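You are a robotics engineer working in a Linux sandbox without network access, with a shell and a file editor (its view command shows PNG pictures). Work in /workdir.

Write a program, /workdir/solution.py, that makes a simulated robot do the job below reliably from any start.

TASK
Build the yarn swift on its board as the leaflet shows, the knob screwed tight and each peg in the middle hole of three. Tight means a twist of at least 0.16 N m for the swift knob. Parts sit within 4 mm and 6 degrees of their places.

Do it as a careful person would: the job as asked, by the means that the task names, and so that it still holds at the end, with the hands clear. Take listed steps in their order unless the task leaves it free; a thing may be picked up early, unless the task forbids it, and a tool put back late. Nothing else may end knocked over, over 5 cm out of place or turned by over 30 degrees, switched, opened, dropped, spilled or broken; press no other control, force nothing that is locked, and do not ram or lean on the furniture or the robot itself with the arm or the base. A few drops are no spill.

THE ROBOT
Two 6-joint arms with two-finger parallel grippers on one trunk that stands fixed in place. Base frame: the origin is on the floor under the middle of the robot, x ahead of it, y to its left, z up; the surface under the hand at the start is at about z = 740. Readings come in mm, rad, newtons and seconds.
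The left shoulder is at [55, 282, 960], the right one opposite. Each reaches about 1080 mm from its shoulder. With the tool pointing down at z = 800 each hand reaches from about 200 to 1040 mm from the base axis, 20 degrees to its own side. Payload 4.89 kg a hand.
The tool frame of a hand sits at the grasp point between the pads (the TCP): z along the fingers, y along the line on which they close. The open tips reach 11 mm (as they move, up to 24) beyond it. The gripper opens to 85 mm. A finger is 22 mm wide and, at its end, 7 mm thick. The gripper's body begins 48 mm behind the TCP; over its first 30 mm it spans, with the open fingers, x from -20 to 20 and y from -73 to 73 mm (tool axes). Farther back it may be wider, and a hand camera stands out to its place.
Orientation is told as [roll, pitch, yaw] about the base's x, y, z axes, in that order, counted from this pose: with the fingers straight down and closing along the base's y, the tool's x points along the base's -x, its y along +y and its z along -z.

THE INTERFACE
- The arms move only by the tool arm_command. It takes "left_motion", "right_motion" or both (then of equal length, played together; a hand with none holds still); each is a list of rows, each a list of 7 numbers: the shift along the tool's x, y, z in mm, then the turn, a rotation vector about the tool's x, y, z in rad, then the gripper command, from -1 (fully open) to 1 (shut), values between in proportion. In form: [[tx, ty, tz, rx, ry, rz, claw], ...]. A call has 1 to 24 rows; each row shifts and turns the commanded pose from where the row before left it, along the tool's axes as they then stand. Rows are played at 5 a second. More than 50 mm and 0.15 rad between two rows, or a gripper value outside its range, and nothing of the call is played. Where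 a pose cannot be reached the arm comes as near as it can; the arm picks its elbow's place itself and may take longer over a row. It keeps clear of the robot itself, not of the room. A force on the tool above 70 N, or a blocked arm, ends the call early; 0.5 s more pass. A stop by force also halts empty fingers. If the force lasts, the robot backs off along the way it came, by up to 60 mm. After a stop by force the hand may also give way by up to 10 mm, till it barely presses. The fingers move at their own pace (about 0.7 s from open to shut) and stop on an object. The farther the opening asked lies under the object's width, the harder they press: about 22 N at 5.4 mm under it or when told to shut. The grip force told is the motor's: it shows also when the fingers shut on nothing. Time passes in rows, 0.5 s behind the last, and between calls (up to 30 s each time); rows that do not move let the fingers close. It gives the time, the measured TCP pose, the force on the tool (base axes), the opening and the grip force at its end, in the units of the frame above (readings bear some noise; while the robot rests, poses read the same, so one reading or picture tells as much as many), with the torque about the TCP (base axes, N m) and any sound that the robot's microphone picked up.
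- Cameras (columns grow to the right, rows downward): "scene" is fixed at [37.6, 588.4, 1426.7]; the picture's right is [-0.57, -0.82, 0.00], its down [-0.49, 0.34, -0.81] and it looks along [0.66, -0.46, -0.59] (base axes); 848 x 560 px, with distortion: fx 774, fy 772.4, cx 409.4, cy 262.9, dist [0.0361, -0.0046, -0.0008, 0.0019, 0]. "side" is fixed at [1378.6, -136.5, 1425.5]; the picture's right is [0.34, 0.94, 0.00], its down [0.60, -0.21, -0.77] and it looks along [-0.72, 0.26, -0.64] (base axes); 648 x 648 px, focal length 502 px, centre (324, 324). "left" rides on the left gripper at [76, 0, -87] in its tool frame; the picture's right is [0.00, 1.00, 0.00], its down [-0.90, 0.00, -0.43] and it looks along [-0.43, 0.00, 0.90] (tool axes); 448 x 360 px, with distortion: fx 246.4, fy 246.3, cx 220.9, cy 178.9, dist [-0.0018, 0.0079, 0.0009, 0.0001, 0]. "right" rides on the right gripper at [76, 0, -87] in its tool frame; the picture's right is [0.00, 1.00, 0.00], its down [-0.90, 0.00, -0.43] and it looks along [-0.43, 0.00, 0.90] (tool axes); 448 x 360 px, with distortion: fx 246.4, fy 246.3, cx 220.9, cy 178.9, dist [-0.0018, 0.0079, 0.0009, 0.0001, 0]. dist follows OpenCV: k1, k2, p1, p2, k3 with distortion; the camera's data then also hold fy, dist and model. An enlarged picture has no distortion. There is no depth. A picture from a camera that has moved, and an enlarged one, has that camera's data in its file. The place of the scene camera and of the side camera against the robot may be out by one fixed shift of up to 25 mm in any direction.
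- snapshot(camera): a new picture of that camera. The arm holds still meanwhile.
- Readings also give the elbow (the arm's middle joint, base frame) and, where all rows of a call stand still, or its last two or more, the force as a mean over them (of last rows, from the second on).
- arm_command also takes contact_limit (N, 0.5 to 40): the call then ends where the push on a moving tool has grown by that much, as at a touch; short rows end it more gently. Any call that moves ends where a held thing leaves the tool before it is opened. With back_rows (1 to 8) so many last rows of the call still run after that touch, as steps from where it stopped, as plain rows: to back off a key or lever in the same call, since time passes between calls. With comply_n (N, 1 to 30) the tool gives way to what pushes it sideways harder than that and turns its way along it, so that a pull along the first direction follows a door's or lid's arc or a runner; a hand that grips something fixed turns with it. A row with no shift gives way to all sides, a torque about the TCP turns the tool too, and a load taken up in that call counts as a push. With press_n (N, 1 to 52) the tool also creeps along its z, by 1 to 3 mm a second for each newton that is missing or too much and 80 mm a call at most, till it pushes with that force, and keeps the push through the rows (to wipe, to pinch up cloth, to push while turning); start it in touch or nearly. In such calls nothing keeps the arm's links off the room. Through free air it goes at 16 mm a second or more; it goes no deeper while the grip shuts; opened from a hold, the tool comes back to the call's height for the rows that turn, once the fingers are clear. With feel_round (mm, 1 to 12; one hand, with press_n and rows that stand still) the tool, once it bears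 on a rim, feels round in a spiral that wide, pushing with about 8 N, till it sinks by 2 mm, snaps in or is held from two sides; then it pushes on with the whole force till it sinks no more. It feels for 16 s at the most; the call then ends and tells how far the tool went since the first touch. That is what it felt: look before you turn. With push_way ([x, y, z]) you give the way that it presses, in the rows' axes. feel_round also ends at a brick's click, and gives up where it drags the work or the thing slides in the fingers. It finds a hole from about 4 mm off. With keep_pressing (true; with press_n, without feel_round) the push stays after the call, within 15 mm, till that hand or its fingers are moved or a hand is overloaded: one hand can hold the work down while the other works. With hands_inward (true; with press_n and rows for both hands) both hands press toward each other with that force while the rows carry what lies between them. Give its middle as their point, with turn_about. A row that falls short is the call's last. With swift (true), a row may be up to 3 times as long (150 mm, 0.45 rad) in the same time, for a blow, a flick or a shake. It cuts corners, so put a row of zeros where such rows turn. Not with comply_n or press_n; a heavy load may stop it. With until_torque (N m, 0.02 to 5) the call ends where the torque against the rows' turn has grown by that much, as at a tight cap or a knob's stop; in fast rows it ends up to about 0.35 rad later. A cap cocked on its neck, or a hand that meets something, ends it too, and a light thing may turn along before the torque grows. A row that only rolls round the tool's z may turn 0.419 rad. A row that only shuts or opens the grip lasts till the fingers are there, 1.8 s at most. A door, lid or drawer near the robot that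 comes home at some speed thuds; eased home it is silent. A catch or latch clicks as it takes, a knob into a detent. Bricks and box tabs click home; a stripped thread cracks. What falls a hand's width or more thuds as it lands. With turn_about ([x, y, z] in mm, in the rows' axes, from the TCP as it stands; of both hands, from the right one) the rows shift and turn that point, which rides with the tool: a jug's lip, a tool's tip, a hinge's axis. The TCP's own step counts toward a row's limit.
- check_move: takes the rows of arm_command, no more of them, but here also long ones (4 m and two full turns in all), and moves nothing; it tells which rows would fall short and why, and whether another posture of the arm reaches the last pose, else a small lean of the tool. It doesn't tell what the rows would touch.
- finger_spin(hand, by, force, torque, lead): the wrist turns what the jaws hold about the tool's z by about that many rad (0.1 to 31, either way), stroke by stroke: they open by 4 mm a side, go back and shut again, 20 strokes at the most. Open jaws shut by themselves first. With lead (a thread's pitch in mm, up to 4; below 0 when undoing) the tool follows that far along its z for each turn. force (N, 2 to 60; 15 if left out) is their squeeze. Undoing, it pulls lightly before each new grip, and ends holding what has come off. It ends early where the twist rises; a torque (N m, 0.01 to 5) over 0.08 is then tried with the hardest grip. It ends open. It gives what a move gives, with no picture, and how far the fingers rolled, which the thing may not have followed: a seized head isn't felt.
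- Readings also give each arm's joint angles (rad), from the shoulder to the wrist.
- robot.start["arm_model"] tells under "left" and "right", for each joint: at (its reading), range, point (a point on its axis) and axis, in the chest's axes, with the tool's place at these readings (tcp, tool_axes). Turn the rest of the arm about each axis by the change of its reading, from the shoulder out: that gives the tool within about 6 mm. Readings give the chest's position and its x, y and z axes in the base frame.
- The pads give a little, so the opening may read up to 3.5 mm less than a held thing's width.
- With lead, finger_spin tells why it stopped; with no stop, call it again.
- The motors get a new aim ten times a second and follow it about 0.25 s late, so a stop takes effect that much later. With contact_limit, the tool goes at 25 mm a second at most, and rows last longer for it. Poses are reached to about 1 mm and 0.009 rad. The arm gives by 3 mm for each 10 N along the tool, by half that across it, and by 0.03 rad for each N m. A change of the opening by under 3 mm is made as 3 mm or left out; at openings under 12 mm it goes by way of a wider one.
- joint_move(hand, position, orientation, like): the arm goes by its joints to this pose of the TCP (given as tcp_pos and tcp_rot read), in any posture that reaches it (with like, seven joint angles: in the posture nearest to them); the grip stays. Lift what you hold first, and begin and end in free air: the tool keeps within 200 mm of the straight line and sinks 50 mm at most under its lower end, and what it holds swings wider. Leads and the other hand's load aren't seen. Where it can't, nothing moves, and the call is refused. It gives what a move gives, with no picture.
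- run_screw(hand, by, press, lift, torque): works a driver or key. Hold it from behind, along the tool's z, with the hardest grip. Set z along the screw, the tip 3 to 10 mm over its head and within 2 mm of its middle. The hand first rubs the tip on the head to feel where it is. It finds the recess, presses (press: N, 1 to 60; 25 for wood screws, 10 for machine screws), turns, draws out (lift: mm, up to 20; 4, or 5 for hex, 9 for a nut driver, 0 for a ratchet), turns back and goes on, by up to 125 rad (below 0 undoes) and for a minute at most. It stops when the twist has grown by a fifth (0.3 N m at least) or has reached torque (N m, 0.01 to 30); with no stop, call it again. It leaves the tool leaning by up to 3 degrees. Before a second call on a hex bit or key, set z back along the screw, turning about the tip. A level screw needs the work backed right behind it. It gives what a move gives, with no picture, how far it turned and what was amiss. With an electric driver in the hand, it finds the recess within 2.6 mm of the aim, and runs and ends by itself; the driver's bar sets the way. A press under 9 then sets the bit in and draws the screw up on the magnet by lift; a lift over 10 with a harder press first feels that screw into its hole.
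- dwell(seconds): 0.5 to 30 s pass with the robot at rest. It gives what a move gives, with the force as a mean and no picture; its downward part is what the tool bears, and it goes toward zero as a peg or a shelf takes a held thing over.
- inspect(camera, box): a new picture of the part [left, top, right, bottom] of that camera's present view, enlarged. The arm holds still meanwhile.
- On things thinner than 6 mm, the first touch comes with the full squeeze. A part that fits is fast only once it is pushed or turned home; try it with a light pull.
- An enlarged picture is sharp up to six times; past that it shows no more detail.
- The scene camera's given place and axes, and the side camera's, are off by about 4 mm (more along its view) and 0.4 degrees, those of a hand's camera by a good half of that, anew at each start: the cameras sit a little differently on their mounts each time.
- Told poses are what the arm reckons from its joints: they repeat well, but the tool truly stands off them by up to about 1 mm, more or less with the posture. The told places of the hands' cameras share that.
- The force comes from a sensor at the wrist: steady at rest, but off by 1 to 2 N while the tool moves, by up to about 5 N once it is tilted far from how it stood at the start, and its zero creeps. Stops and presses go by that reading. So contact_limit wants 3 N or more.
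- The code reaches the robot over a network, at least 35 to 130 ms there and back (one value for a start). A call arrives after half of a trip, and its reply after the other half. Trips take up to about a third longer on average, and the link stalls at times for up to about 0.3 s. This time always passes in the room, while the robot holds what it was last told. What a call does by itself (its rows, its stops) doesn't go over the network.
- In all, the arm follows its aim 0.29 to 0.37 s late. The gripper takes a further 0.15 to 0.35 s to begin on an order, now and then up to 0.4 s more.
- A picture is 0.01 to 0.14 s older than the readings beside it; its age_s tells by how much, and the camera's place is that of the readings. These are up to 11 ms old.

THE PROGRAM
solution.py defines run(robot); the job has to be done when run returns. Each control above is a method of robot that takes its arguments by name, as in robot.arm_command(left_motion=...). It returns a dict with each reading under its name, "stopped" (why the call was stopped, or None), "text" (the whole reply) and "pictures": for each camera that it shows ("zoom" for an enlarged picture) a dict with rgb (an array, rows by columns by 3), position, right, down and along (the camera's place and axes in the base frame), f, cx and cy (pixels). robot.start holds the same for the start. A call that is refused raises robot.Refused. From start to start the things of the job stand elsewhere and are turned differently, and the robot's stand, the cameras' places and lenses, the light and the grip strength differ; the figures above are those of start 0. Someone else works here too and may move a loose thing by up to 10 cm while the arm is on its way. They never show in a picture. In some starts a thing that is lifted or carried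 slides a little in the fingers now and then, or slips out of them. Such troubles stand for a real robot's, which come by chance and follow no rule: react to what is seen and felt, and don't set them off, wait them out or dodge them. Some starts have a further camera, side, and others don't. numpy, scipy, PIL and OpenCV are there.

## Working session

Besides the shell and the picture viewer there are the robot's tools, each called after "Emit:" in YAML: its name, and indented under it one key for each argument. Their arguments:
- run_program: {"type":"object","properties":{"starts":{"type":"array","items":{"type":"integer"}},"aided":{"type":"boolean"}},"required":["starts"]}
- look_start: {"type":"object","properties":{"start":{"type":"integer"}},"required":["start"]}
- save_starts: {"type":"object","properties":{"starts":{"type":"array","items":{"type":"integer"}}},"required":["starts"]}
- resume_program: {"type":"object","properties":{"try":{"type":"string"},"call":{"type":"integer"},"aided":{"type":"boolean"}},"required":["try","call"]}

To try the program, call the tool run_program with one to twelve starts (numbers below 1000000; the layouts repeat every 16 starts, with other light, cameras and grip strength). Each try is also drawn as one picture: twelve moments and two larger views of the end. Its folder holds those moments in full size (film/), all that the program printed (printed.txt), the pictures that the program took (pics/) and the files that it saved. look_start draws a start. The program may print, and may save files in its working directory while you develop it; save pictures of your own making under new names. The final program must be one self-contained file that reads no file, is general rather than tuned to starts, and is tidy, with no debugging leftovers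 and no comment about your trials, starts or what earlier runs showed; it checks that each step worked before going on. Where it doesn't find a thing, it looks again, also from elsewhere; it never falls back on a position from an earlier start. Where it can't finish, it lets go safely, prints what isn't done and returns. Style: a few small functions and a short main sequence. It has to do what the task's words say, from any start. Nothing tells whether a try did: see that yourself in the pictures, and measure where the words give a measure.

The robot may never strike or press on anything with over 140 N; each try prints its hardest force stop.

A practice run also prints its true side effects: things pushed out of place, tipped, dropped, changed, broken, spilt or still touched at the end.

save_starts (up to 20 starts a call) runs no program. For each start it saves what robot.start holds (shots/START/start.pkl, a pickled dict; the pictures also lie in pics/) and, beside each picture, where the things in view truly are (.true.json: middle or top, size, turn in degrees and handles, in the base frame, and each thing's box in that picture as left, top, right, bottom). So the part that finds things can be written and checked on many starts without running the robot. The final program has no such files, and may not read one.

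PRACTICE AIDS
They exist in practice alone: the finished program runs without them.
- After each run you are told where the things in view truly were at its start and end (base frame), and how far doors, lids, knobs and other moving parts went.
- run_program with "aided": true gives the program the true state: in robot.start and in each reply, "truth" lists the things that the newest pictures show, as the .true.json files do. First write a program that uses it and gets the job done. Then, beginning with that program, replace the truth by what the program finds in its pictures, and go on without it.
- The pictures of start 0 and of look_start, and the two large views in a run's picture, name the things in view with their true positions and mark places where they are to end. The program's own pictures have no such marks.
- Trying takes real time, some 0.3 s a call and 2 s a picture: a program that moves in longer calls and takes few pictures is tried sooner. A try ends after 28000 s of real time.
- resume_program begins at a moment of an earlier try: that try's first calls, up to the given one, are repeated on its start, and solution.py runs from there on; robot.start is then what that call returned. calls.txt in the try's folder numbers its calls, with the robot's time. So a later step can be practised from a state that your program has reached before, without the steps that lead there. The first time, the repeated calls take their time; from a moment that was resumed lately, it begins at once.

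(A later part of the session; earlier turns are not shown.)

View /workdir/runs/010_start13/film.png

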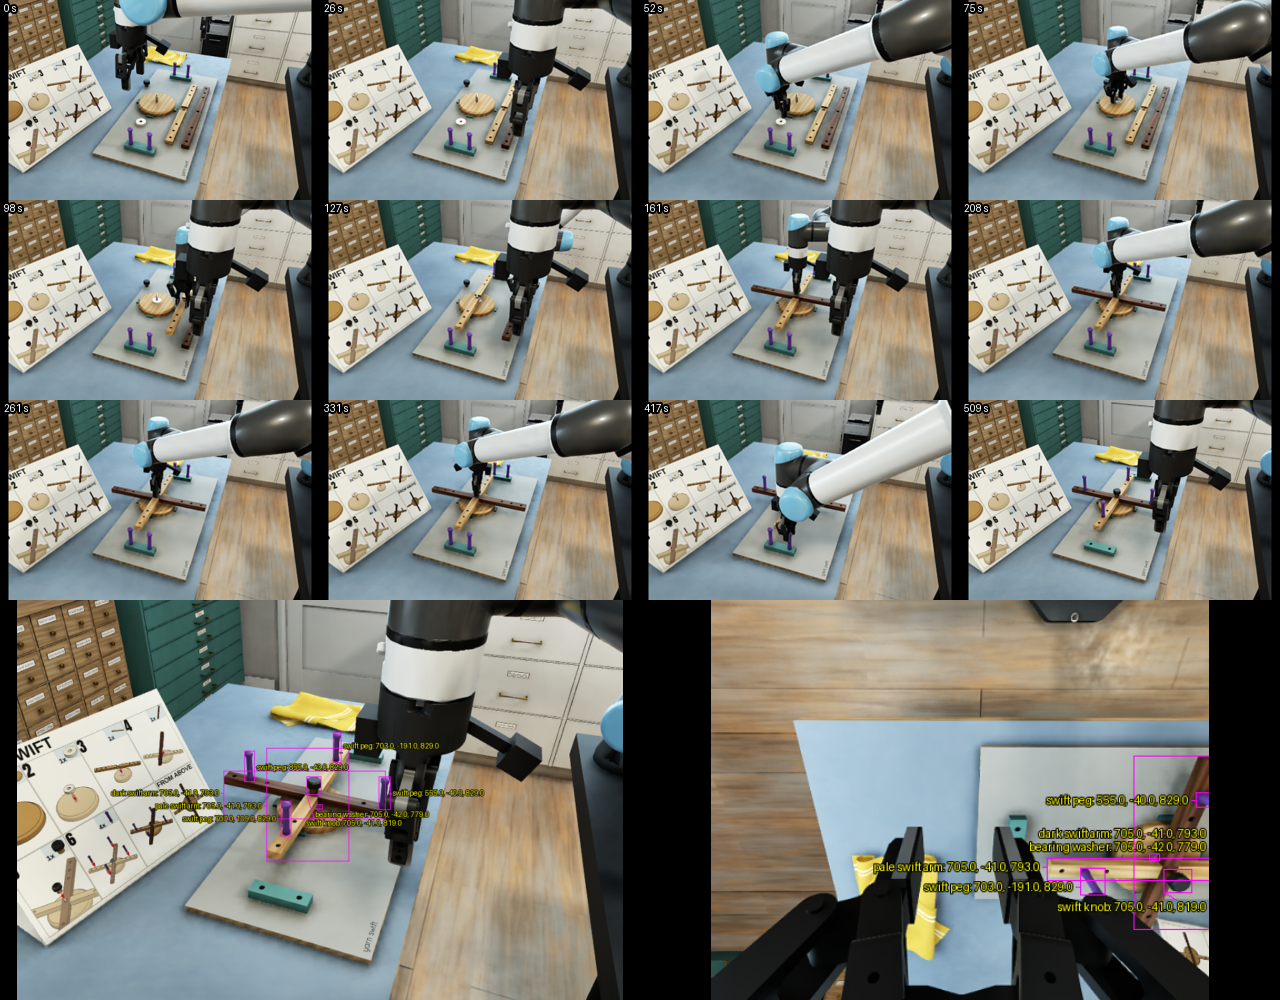

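```bash
cd /workdir; grep -v "   cmd" runs/010_start13/log.txt | cut -c1-175
```

```text
   0.0 > calibrate
   0.0   fit#1 pads 1.00 [ 660.8  281.8 1072.8] tilt 180.0 hd 180.0 moved [-1.5  3.5 -0.2] 
   0.0   fit#1 pads 1.00 [ 660.8  281.8 1072.8] tilt 179.9 hd 180.0 moved [-0.  0. -0.] 
   0.0   fit#2 pads 1.00 [ 568.1 -279.8 1018.9] tilt 180.0 hd 179.9 moved [-2.   2.7 -3.2] 
   0.0   fit#2 pads 1.00 [ 568.1 -279.8 1018.9] tilt 180.0 hd 179.9 moved [-0.  0. -0.] 
   0.0 > find_board
   6.2   fit#3 base 0.70 [702.7 -40.5 750.6] tilt 0.1 hd 0.3 moved [-1.3  1.5  0.6] 
  16.2   fit#4 base 0.79 [704.2 -40.8 752.5] tilt 0.2 hd 0.2 moved [ 1.6 -0.3  1.9] err [-0.8 -0.8  1. ] true tilt 0 yaw -90.0 pale [(-90.0, 0)]
  16.2 > survey
  20.5   fit#6 washer 0.02 [700.4 -42.3 779.5] tilt 0.2 hd 0.3 moved [-3.8 -1.5 -0. ] err [ -23.6 -136.3   22.5] true tilt 0 yaw -38.0
  20.5   fit#7 washer 0.98 [722.8  92.4 757.4] tilt 1.5 hd -0.0 moved [ 1.1  0.1 -0.2] err [-1.2 -1.6  0.4] true tilt 0 yaw -38.0
  20.5   fit#8 pale 0.95 [583.4 -41.  761.2] tilt 1.5 hd 89.9 moved [-0.8 -0.7 -0.4] err [-1.6 -1.   0.2] true tilt 0 yaw -90.0
  20.5   fit#9 dark 0.97 [523.7 -40.9 761.2] tilt 0.1 hd 89.8 moved [-0.5 -0.3 -0.3] err [-1.3 -0.9  0.2] true tilt 0 yaw -90.0
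  20.5   fit#10 knob 0.96 [ 804.5 -181.5  768.4] tilt 0.5 hd -0.2 moved [-8.3 -1.1  1.4] err [-2.5 -1.5  0.4] true tilt 0 yaw -34.0
  20.5   fit#11 peg 0.92 [ 632.6 -310.4  796.3] tilt 2.5 hd -0.4 moved [-3.8  2.7  0.1] err [-2.4 -0.4 -0.7] true tilt 0 yaw -90.0
  20.5   fit#12 peg 0.94 [ 702.6 -310.6  796.2] tilt 2.7 hd 0.6 moved [-2.8  2.2 -0. ] err [-2.4 -0.6 -0.8] true tilt 0 yaw -90.0
  20.5   fit#13 peg 0.88 [705.  229.4 796. ] tilt 0.1 hd 0.2 moved [-1.1 -3.8 -0.2] err [-0.  -0.6 -1. ] true tilt 0 yaw -90.0
  20.5   fit#14 peg 0.54 [724.1 262.6 761. ] tilt 91.3 hd -133.9 moved [ 0.1 -3.6  0. ] err [ 19.1  32.6 -36. ] true tilt 0 yaw -90.0
  20.5   fit#15 peg 0.55 [ 715.3 -312.8  761. ] tilt 88.1 hd -17.8 moved [-11.1   5.9   0. ] err [ 10.3  -2.8 -36. ] true tilt 0 yaw -90.0
  20.5   fit#16 peg 0.30 [ 634.7 -310.1  761. ] tilt 88.3 hd -25.6 moved [1.4 0.  0. ] err [ -0.3  -0.1 -36. ] true tilt 0 yaw -90.0
  20.5   fit#17 peg 0.52 [723.2 261.2 761. ] tilt 89.7 hd 91.5 moved [ 5.2  7.  -0. ] err [ 18.2  31.2 -36. ] true tilt 0 yaw -90.0
  42.6   fit#19 peg 0.92 [635.5 230.5 796.2] tilt 0.3 hd 0.2 moved [1.4 0.6 0. ] err [ 0.5  0.5 -0.8] true tilt 0 yaw -90.0
  42.6 > install washer
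  42.6 > choose washer
  42.6   plan left cost 5.9 inlean -0 grip [-0.   0.  19.5] from [722.8  92.4 757.4] tilt 1.5 hd 45.9 to [704.2 -40.8 779.5] tilt 0.0 hd -23.8
  42.6 > take washer
  53.0   fit#20 washer 1.00 [723.8  93.4 756.8] tilt 1.5 hd 46.0 moved [ 1.1  1.1 -0.5] err [-0.2 -0.6 -0.2] true tilt 0 yaw -38.0
  59.9 > put left
  63.7 > insert left
  63.7   fit#21 washer 0.95 [705.4 -41.5 834. ] tilt 0.3 hd -23.4 moved [ 1.  -0.4 -0.4] err [0.4 0.5 0. ] true tilt 1 yaw -107.0
  63.7   fit#21 base 0.99 [704.9 -39.8 752.4] tilt 0.2 hd 0.3 moved [ 0.6  1.  -0.1] err [-0.1  0.2  0.9] true tilt 0 yaw -90.0 pale [(-90.0, 0)]
  65.2   fit#22 washer 0.95 [705.5 -39.3 823.8] tilt 0.6 hd -23.4 moved [ 0.1 -0.  -0.2] err [ 0.5 -0.3 -0.2] true tilt 1 yaw -107.0
  65.2   fit#22 base 0.96 [705.1 -39.8 752.5] tilt 0.3 hd 0.3 moved [ 0.2  0.  -0. ] err [0.1 0.2 1. ] true tilt 0 yaw -90.0 pale [(-90.0, 0)]
  66.4   fit#23 washer 0.95 [704.9 -40.6 823.6] tilt 0.7 hd -23.4 moved [ 0.  -0.  -0.1] err [ 0.9  0.4 -0.4] true tilt 1 yaw -107.0
  66.4   fit#23 base 0.97 [704.9 -39.7 752.2] tilt 0.4 hd 0.4 moved [-0.2  0.1 -0.3] err [-0.1  0.3  0.7] true tilt 0 yaw -90.0 pale [(-90.0, 0)]
  67.7   fit#24 washer 0.97 [705.5 -39.4 822.6] tilt 0.9 hd -23.4 moved [ 0.1 -0.  -0. ] err [ 0.5 -0.4 -0.4] true tilt 1 yaw -107.0
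  67.7   fit#24 base 0.99 [704.9 -39.8 752.3] tilt 0.4 hd 0.4 moved [ 0.  -0.2 -0.2] err [-0.1  0.2  0.8] true tilt 0 yaw -90.0 pale [(-90.0, 0)]
  68.9   fit#25 washer 0.95 [704.7 -39.6 823.7] tilt 0.2 hd -23.5 moved [-0.  -0.  -0.1] err [ 0.7  0.4 -0.3] true tilt 1 yaw -107.0
  68.9   fit#25 base 0.99 [704.8 -39.8 752.3] tilt 0.4 hd 0.6 moved [-0.1  0.1 -0.2] err [-0.2  0.2  0.8] true tilt 0 yaw -90.0 pale [(-90.0, 0)]
  75.4   fit#26 washer 0.96 [704.9 -40.2 779.3] tilt 0.7 hd -23.5 moved [ 0.1 -0.1 -0.3] err [ 0.9 -0.2 -0.7] true tilt 1 yaw -107.0
  75.4   fit#26 base 1.00 [704.6 -39.9 752.5] tilt 0.7 hd 0.6 moved [-0.1 -0.1 -0.1] err [-0.4  0.1  1. ] true tilt 0 yaw -90.0 pale [(-90.0, 0)]
  75.4 > release left
  78.6   fit#27 washer 0.85 [704.4 -39.7 778.8] tilt 0.8 hd 0.6 moved [-0.6  0.3 -0.6] err [ 0.4  0.3 -0.2] true tilt 0 yaw -108.0
  78.6 > install pale arm
  78.6 > choose pale arm
  78.6   plan right cost 6.0 inlean -0 grip [32.   0.  17.7] from [583.4 -41.  761.2] tilt 1.5 hd 89.9 to [705.1 -40.1 793.5] tilt 0.7 hd 90.6
  78.6 > take pale arm
  91.5   fit#28 pale 0.98 [584.9 -40.4 761.4] tilt 0.4 hd 89.8 moved [1.5 0.6 0.3] err [-0.1 -0.4  0.4] true tilt 0 yaw -90.0
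  98.3 > put right
 101.1 > insert right
 101.1   fit#29 pale 0.89 [704.9 -39.  838.2] tilt 0.5 hd 90.8 moved [-0.  -0.1 -0.4] err [-0.1  0.   0.2] true tilt 0 yaw -89.0
 101.1   fit#29 base 0.93 [704.9 -40.2 752.9] tilt 0.1 hd 0.6 moved [ 0.3 -0.4  0.3] err [-0.1 -0.2  1.4] true tilt 0 yaw -90.0 pale [(-89.0, 0)]
 102.5   fit#30 pale 0.90 [705.2 -39.9 827.7] tilt 0.5 hd 90.8 moved [-0.  0. -0.] err [ 0.2  0.1 -0.3] true tilt 0 yaw -89.0
 102.5   fit#30 base 0.93 [704.9 -40.1 752.7] tilt 0.1 hd 0.7 moved [-0.1  0.1  0.2] err [-0.1 -0.1  1.2] true tilt 0 yaw -90.0 pale [(-89.0, 0)]
 103.8   fit#31 pale 0.89 [704.2 -40.2 828.5] tilt 0.5 hd 90.8 moved [ 0.  0. -0.] err [ 0.2 -0.2 -0.5] true tilt 0 yaw -89.0
 103.8   fit#31 base 0.90 [704.8 -40.1 752.8] tilt 0.1 hd 0.7 moved [-0.1  0.   0.3] err [-0.2 -0.1  1.3] true tilt 0 yaw -90.0 pale [(-89.0, 0)]
 105.1   fit#32 pale 0.90 [705.3 -40.  827.8] tilt 0.5 hd 90.8 moved [-0.  0. -0.] err [ 0.3  0.  -0.2] true tilt 0 yaw -89.0
 105.1   fit#32 base 0.93 [704.9 -40.2 752.6] tilt 0.1 hd 0.8 moved [ 0.1 -0.1  0.1] err [-0.1 -0.2  1.1] true tilt 0 yaw -90.0 pale [(-89.0, 0)]
 106.4   fit#33 pale 0.90 [704.3 -40.5 827.6] tilt 0.4 hd 90.8 moved [-0. -0.  0.] err [ 0.3 -0.5 -0.4] true tilt 0 yaw -89.0
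 106.4   fit#33 base 0.90 [704.8 -40.4 752.9] tilt 0.1 hd 0.8 moved [-0.1 -0.2  0.4] err [-0.2 -0.4  1.4] true tilt 0 yaw -90.0 pale [(-89.0, 0)]
 112.2   fit#34 pale 0.97 [705.4 -40.2 793.7] tilt 0.3 hd 90.8 moved [ 0.1 -0.3  0.2] err [-0.6 -0.2 -0.3] true tilt 0 yaw -89.0
 112.2   fit#34 base 0.94 [705.  -40.3 752.8] tilt 0.4 hd 0.7 moved [0.2 0.1 0.3] err [-0.  -0.3  1.3] true tilt 0 yaw -90.0 pale [(-89.0, 0)]
 112.2 > release right
 115.2   fit#35 pale 0.99 [705.6 -40.5 793.6] tilt 0.3 hd 90.8 moved [ 0.8  0.  -0.2] err [-0.4 -0.5  0.6] true tilt 0 yaw -89.0
 115.2 > install dark arm
 115.2 > choose dark arm
 115.2   plan right cost 5.4 inlean -0 grip [-45.    0.   17.7] from [523.7 -40.9 761.2] tilt 0.1 hd 89.8 to [704.8 -40.5 793.8] tilt 0.4 hd 0.8
 115.2 > take dark arm
 120.4   fit#36 dark 0.96 [525.1 -40.3 761.2] tilt 0.0 hd 89.8 moved [1.4 0.6 0. ] err [ 0.1 -0.3  0.2] true tilt 0 yaw -90.0
 127.1 > put right
 132.4 > insert right
 132.4   fit#37 dark 0.96 [704.5 -39.5 829.2] tilt 0.5 hd 1.2 moved [ 0.   0.  -0.6] err [ 0.5 -0.5 -0.8] true tilt 1 yaw -179.0
 132.4   fit#37 base 0.97 [705.  -40.5 752.3] tilt 0.5 hd 0.9 moved [-0.  -0.2 -0.2] err [-0.  -0.5  0.8] true tilt 0 yaw -90.0 pale [(-89.0, 0)]
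 134.0   fit#38 dark 0.94 [705.1 -40.6 818.2] tilt 0.5 hd 1.2 moved [-0.  0. -0.] err [ 0.1 -0.6 -0.8] true tilt 1 yaw -179.0
 134.0   fit#38 base 0.99 [705.  -40.6 752.2] tilt 0.6 hd 1.0 moved [ 0.  -0.1 -0.3] err [-0.  -0.6  0.7] true tilt 0 yaw -90.0 pale [(-89.0, 0)]
 137.3   fit#39 dark 0.94 [705.  -40.6 801.9] tilt 0.6 hd 1.2 moved [-0. -0.  0.] err [-0.  -0.6 -0.1] true tilt 1 yaw -179.0
 137.3   fit#39 base 0.97 [705.  -40.4 752.5] tilt 0.7 hd 0.9 moved [-0.   0.2 -0. ] err [-0.  -0.4  1. ] true tilt 0 yaw -90.0 pale [(-89.0, 0)]
 137.3 > release right
 140.5   fit#40 dark 0.86 [703.  -40.9 795.3] tilt 2.4 hd 1.1 moved [-2.4 -0.3  1.8] err [-2.  -0.9 -6.7] true tilt 0 yaw -179.0
 140.5 > install knob
 140.5 > choose knob
 140.5   plan right cost 5.0 inlean -0 grip [-0.   0.  17.5] from [ 804.5 -181.5  768.4] tilt 0.5 hd 6.3 to [705.8 -40.7 827.5] tilt 0.7 hd 14.6
 140.5 > take knob
 146.0   fit#41 knob 0.76 [ 807.2 -180.7  768. ] tilt 1.5 hd 5.7 moved [ 2.7  0.7 -0.4] err [ 0.2 -0.7 -0. ] true tilt 0 yaw -34.0
 153.1 > put right
 156.2 > insert right
 156.2   fit#42 knob 0.92 [707.7 -39.7 845.4] tilt 1.3 hd 14.3 moved [ 0.3  0.  -0.6] err [ 0.7  0.3 -0.6] true tilt 0 yaw -25.0
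 156.2   fit#42 base 0.80 [705.3 -40.3 752.5] tilt 0.6 hd 0.7 moved [ 0.4  0.1 -0. ] err [ 0.3 -0.3  1. ] true tilt 0 yaw -90.0 pale [(-89.0, 0)]
 158.0   fit#43 knob 0.88 [705.6 -40.4 834.1] tilt 0.1 hd 14.3 moved [ 0.2  0.  -0.1] err [ 0.6 -0.4 -0.9] true tilt 2 yaw -25.0
 158.0   fit#43 base 0.82 [704.9 -40.2 752.7] tilt 0.7 hd 0.6 moved [-0.5  0.1  0.1] err [-0.1 -0.2  1.2] true tilt 0 yaw -90.0 pale [(-89.0, 0)]
 159.4   fit#44 knob 0.87 [705.5 -39.6 835.1] tilt 0.2 hd 14.3 moved [ 0. -0. -0.] err [ 0.5 -0.6 -0.9] true tilt 2 yaw -25.0
 159.4   fit#44 base 0.82 [705.1 -40.5 752.7] tilt 0.6 hd 0.6 moved [ 0.3 -0.2  0.2] err [ 0.1 -0.5  1.2] true tilt 0 yaw -90.0 pale [(-89.0, 0)]
 161.3   fit#45 knob 0.82 [705.3 -39.5 827.5] tilt 0.1 hd 14.3 moved [-0.2 -0.   0.2] err [ 0.3 -0.5 -0.5] true tilt 2 yaw -25.0
 161.3   fit#45 base 0.82 [705.2 -40.3 752.7] tilt 0.7 hd 0.6 moved [0.  0.2 0.2] err [ 0.2 -0.3  1.2] true tilt 0 yaw -90.0 pale [(-89.0, 0)]
 161.3 > release right
 164.4   fit#46 knob 0.86 [704.6 -40.1 827.1] tilt 1.0 hd 0.8 moved [-1.1 -0.5 -0.6] err [-0.4 -0.1  0.1] true tilt 1 yaw -28.0
 164.4 > tighten knob
 164.4 > best_stroke knob
 164.4   stroke left lean 0 330
 180.1   fit#47 knob 0.91 [705.1 -40.8 826.5] tilt 1.0 hd 138.7 moved [-0.6 -1.2 -0.6] err [ 0.1 -0.8 -0.5] true tilt 1 yaw -28.0
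 184.9 > turn_knob left
 200.0   twist 0.05
 214.1 > turn_knob left
 226.0   twist 0.02
 239.0 > turn_knob left
 253.6   twist 0.06
 267.4 > turn_knob left
 281.1   twist 0.06
 294.5 > turn_knob left
 306.7   twist 0.05
 319.8 > turn_knob left
 332.2   twist 0.04
 345.4 > turn_knob left
 364.9   twist 0.28
 364.9 > release left
 367.7   fit#48 knob 0.85 [706.5 -42.  819.1] tilt 1.0 hd 0.0 moved [ 0.8 -2.4 -0.6] err [ 1.5 -1.   0.1] true tilt 0 yaw -53.0
 367.7 > install peg
 367.7 > choose peg
 367.7   plan right cost 4.9 inlean -5 grip [-1.   0.  48.2] from [ 632.6 -310.4  796.3] tilt 2.5 hd -18.1 to [855.7 -38.  829.1] tilt 0.7 hd 23.4
 367.7 > take peg
 382.0   fit#49 peg 0.92 [ 635.4 -310.6  797. ] tilt 0.4 hd -17.9 moved [ 2.8 -0.1  0.7] err [ 0.4 -0.6  0. ] true tilt 0 yaw -90.0
 388.7 > put right
 392.9 > insert right
 392.9   fit#50 peg 0.87 [855.7 -36.8 857.4] tilt 1.0 hd 23.4 moved [ 0.1  0.2 -0.2] err [ 0.7  0.2 -0.6] true tilt 1 yaw -49.0
 392.9   fit#50 base 0.97 [705.3 -41.3 752.3] tilt 0.3 hd -0.8 moved [ 0.2 -1.  -0.2] err [ 0.3 -0.3  0.8] true tilt 0 yaw -91.0 pale [(-91.0, 0)]
 394.4   fit#51 peg 0.86 [854.7 -44.  848.8] tilt 0.4 hd 23.4 moved [-0.2 -0.1  0.3] err [ 0.7  0.  -0.2] true tilt 1 yaw -49.0
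 394.4   fit#51 base 0.97 [705.3 -41.2 752.4] tilt 0.3 hd -0.8 moved [-0.   0.1 -0.1] err [ 0.3 -0.2  0.9] true tilt 0 yaw -91.0 pale [(-91.0, 0)]
 395.8   fit#52 peg 0.85 [855.3 -43.7 848.7] tilt 0.4 hd 23.3 moved [-0.1 -0.1  0.1] err [ 0.3 -0.7 -0.3] true tilt 1 yaw -49.0
 395.8   fit#52 base 0.97 [705.1 -41.3 752.3] tilt 0.3 hd -0.8 moved [-0.2 -0.1 -0.3] err [ 0.1 -0.3  0.8] true tilt 0 yaw -91.0 pale [(-91.0, 0)]
 398.9   fit#53 peg 0.92 [855.3 -43.9 829.8] tilt 0.8 hd 23.4 moved [-0.3 -0.1  0.6] err [ 0.3 -0.9  0.8] true tilt 1 yaw -49.0
 398.9   fit#53 base 0.97 [705.4 -41.5 752.4] tilt 0.3 hd -0.7 moved [ 0.3 -0.1 -0.1] err [ 0.4 -0.5  0.9] true tilt 0 yaw -91.0 pale [(-91.0, 0)]
 398.9 > release right
 401.9   fit#54 peg 0.90 [855.4 -43.3 829.7] tilt 0.2 hd -0.5 moved [-0.3  0.1  0.4] err [ 0.4 -0.3  0.7] true tilt 0 yaw -49.0
 401.9 > install peg
 401.9 > choose peg
 401.9   plan left cost 4.3 inlean -0 grip [-0.   0.  48.2] from [635.5 230.5 796.2] tilt 0.3 hd -6.0 to [707.5 108.3 830.3] tilt 0.3 hd -18.0
 401.9 > take peg
 413.5   fit#55 peg 0.94 [635.4 229.9 797.3] tilt 0.3 hd -5.6 moved [-0.2 -0.6  1.1] err [ 0.4 -0.1  0.3] true tilt 0 yaw -90.0
 420.3 > put left
 423.2 > insert left
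 423.2   fit#56 peg 0.82 [708.  107.8 859.7] tilt 0.5 hd -17.9 moved [ 0.6 -0.4 -0.6] err [-0.  -0.2 -1.3] true tilt 1 yaw -102.0
 423.2   fit#56 base 1.00 [705.1 -41.1 751.5] tilt 0.4 hd -0.6 moved [-0.3  0.3 -1. ] err [ 0.1 -0.1  0. ] true tilt 0 yaw -91.0 pale [(-91.0, 0)]
 424.8   fit#57 peg 0.85 [706.4 109.5 848.3] tilt 0.6 hd -17.9 moved [ 0.1 -0.1 -0.2] err [ 0.4  0.5 -0.7] true tilt 1 yaw -102.0
 424.8   fit#57 base 0.98 [705.1 -40.9 751.8] tilt 0.4 hd -0.6 moved [ 0.   0.2 -0.7] err [0.1 0.1 0.3] true tilt 0 yaw -91.0 pale [(-91.0, 0)]
 428.1   fit#58 peg 0.90 [706.7 109.5 829.9] tilt 0.7 hd -17.9 moved [-0.1 -0.   0.1] err [ 0.7 -0.5 -1.1] true tilt 1 yaw -102.0
 428.1   fit#58 base 1.00 [705.2 -41.1 752.2] tilt 0.3 hd -0.4 moved [ 0.1 -0.2 -0.4] err [ 0.2 -0.1  0.7] true tilt 0 yaw -91.0 pale [(-90.0, 0)]
 428.1 > release left
 431.2   fit#59 peg 0.95 [706.  109.4 829.5] tilt 0.3 hd 89.1 moved [-0.   0.3  0.3] err [-0.   0.4  0.5] true tilt 0 yaw -101.0
 431.2 > install peg
 431.2 > choose peg
 431.2   plan right cost 4.4 inlean -5 grip [-1.   0.  48.2] from [ 702.6 -310.6  796.2] tilt 2.7 hd -15.3 to [ 703.8 -190.9  830.1] tilt 0.3 hd 12.1
 431.2 > take peg
 441.3   fit#60 peg 0.96 [ 705.2 -310.8  797.1] tilt 0.4 hd -15.1 moved [ 2.6 -0.2  0.9] err [ 0.2 -0.8  0.1] true tilt 0 yaw -90.0
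 448.0 > put right
 451.0 > insert right
 451.0   fit#61 peg 0.86 [ 703.9 -189.7  860. ] tilt 0.6 hd 12.2 moved [0.2 0.3 0.2] err [-0.1  0.3 -0. ] true tilt 1 yaw -63.0
 451.0   fit#61 base 0.99 [705.4 -41.4 751.7] tilt 0.2 hd -0.5 moved [ 0.2 -0.2 -0.8] err [ 0.4 -0.4  0.2] true tilt 0 yaw -91.0 pale [(-90.0, 0)]
 452.5   fit#62 peg 0.89 [ 703.6 -191.2  848.7] tilt 0.6 hd 12.2 moved [ 0.   0.  -0.1] err [ 0.6 -0.2 -0.3] true tilt 1 yaw -63.0
 452.5   fit#62 base 0.98 [705.7 -41.8 751.7] tilt 0.2 hd -0.5 moved [ 0.3 -0.5 -0.8] err [ 0.7 -0.8  0.2] true tilt 0 yaw -91.0 pale [(-90.0, 0)]
 453.9   fit#63 peg 0.87 [ 703.8 -192.   848.7] tilt 0.6 hd 12.2 moved [ 0.  0. -0.] err [ 0.8 -0.  -0.3] true tilt 1 yaw -63.0
 453.9   fit#63 base 0.99 [705.5 -41.6 751.6] tilt 0.2 hd -0.5 moved [-0.2  0.2 -1. ] err [ 0.5 -0.6  0.1] true tilt 0 yaw -91.0 pale [(-90.0, 0)]
 455.2   fit#64 peg 0.87 [ 704.7 -190.6  848.4] tilt 0.6 hd 12.2 moved [ 0.1  0.  -0.1] err [ 0.7  0.4 -0.6] true tilt 1 yaw -63.0
 455.2   fit#64 base 0.97 [705.7 -41.6 751.5] tilt 0.2 hd -0.5 moved [ 0.2  0.  -1. ] err [ 0.7 -0.6 -0. ] true tilt 0 yaw -91.0 pale [(-90.0, 0)]
 456.6   fit#65 peg 0.87 [ 703.8 -191.1  848.4] tilt 0.5 hd 12.2 moved [0. 0. 0.] err [ 0.8 -0.1 -0.6] true tilt 1 yaw -63.0
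 456.6   fit#65 base 0.98 [705.7 -41.6 751.6] tilt 0.2 hd -0.5 moved [ 0.   0.  -0.9] err [ 0.7 -0.6  0.1] true tilt 0 yaw -91.0 pale [(-90.0, 0)]
 459.8   fit#66 peg 0.94 [ 703.3 -191.3  828.9] tilt 0.6 hd 12.2 moved [ 0.  -0.  -0.1] err [ 0.3 -0.3 -0.1] true tilt 1 yaw -63.0
 459.8   fit#66 base 0.98 [705.7 -41.5 751.9] tilt 0.3 hd -0.9 moved [ 0.   0.1 -0.6] err [ 0.7 -0.5  0.4] true tilt 0 yaw -91.0 pale [(-91.0, 0)]
 459.8 > release right
 462.8   fit#67 peg 0.94 [ 702.9 -191.7  829.3] tilt 0.2 hd -90.8 moved [-0.2 -0.2 -0.2] err [-0.1 -0.7  0.3] true tilt 0 yaw -63.0
 462.8 > install peg
 462.8 > choose peg
 462.8   plan left cost 4.4 inlean -0 grip [-0.   0.  48.2] from [705.  229.4 796. ] tilt 0.1 hd -8.7 to [555.4 -39.2 828.7] tilt 0.3 hd -28.1
 462.8 > take peg
 472.8   fit#68 peg 0.93 [705.1 230.  797.1] tilt 0.4 hd -8.6 moved [0.2 0.6 1.2] err [0.1 0.  0.1] true tilt 0 yaw -90.0
 479.3 > put left
 483.1 > insert left
 483.1   fit#69 peg 0.84 [556.4 -40.7 859.5] tilt 1.0 hd -28.1 moved [ 0.1 -0.6  0.1] err [ 0.4  0.3 -0.5] true tilt 1 yaw -109.0
 483.1   fit#69 base 0.98 [705.2 -40.9 751.7] tilt 0.1 hd -0.2 moved [-0.5  0.6 -0.9] err [0.2 0.1 0.2] true tilt 0 yaw -91.0 pale [(-91.0, 0)]
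 484.6   fit#70 peg 0.84 [555.5 -39.8 847.9] tilt 0.4 hd -28.1 moved [-0.1  0.   0.1] err [ 0.5  0.2 -0.1] true tilt 0 yaw -109.0
 484.6   fit#70 base 0.97 [705.2 -40.7 751.5] tilt 0.4 hd -0.2 moved [ 0.   0.2 -1. ] err [0.2 0.3 0. ] true tilt 0 yaw -91.0 pale [(-91.0, 0)]
 485.9   fit#71 peg 0.84 [555.6 -39.9 848.1] tilt 0.4 hd -28.1 moved [-0. -0.  0.] err [-0.4  0.1  0.1] true tilt 0 yaw -109.0
 485.9   fit#71 base 0.96 [705.3 -40.8 751.6] tilt 0.3 hd -0.2 moved [ 0.  -0.1 -0.9] err [0.3 0.2 0.1] true tilt 0 yaw -91.0 pale [(-91.0, 0)]
 489.1   fit#72 peg 0.87 [554.6 -39.1 830.1] tilt 0.6 hd -28.1 moved [-0.5  0.2  0.8] err [-0.4  0.9  1.1] true tilt 0 yaw -109.0
 489.1   fit#72 base 0.97 [705.  -41.  751.5] tilt 0.4 hd -0.4 moved [-0.2 -0.2 -1. ] err [0. 0. 0.] true tilt 0 yaw -91.0 pale [(-91.0, 0)]
 489.1 > release left
 492.1   fit#73 peg 0.92 [555.3 -39.7 829.6] tilt 0.3 hd 179.1 moved [ 0.4 -0.2  0.9] err [0.3 0.3 0.6] true tilt 0 yaw -109.0
 492.1 > square_up
 500.8   fit#74 base 0.91 [705.9 -41.9 751.4] tilt 0.3 hd -0.9 moved [ 0.9 -0.9 -1.1] err [ 0.9 -0.9 -0.1] true tilt 0 yaw -91.0 pale [(-91.0, 0)]
```

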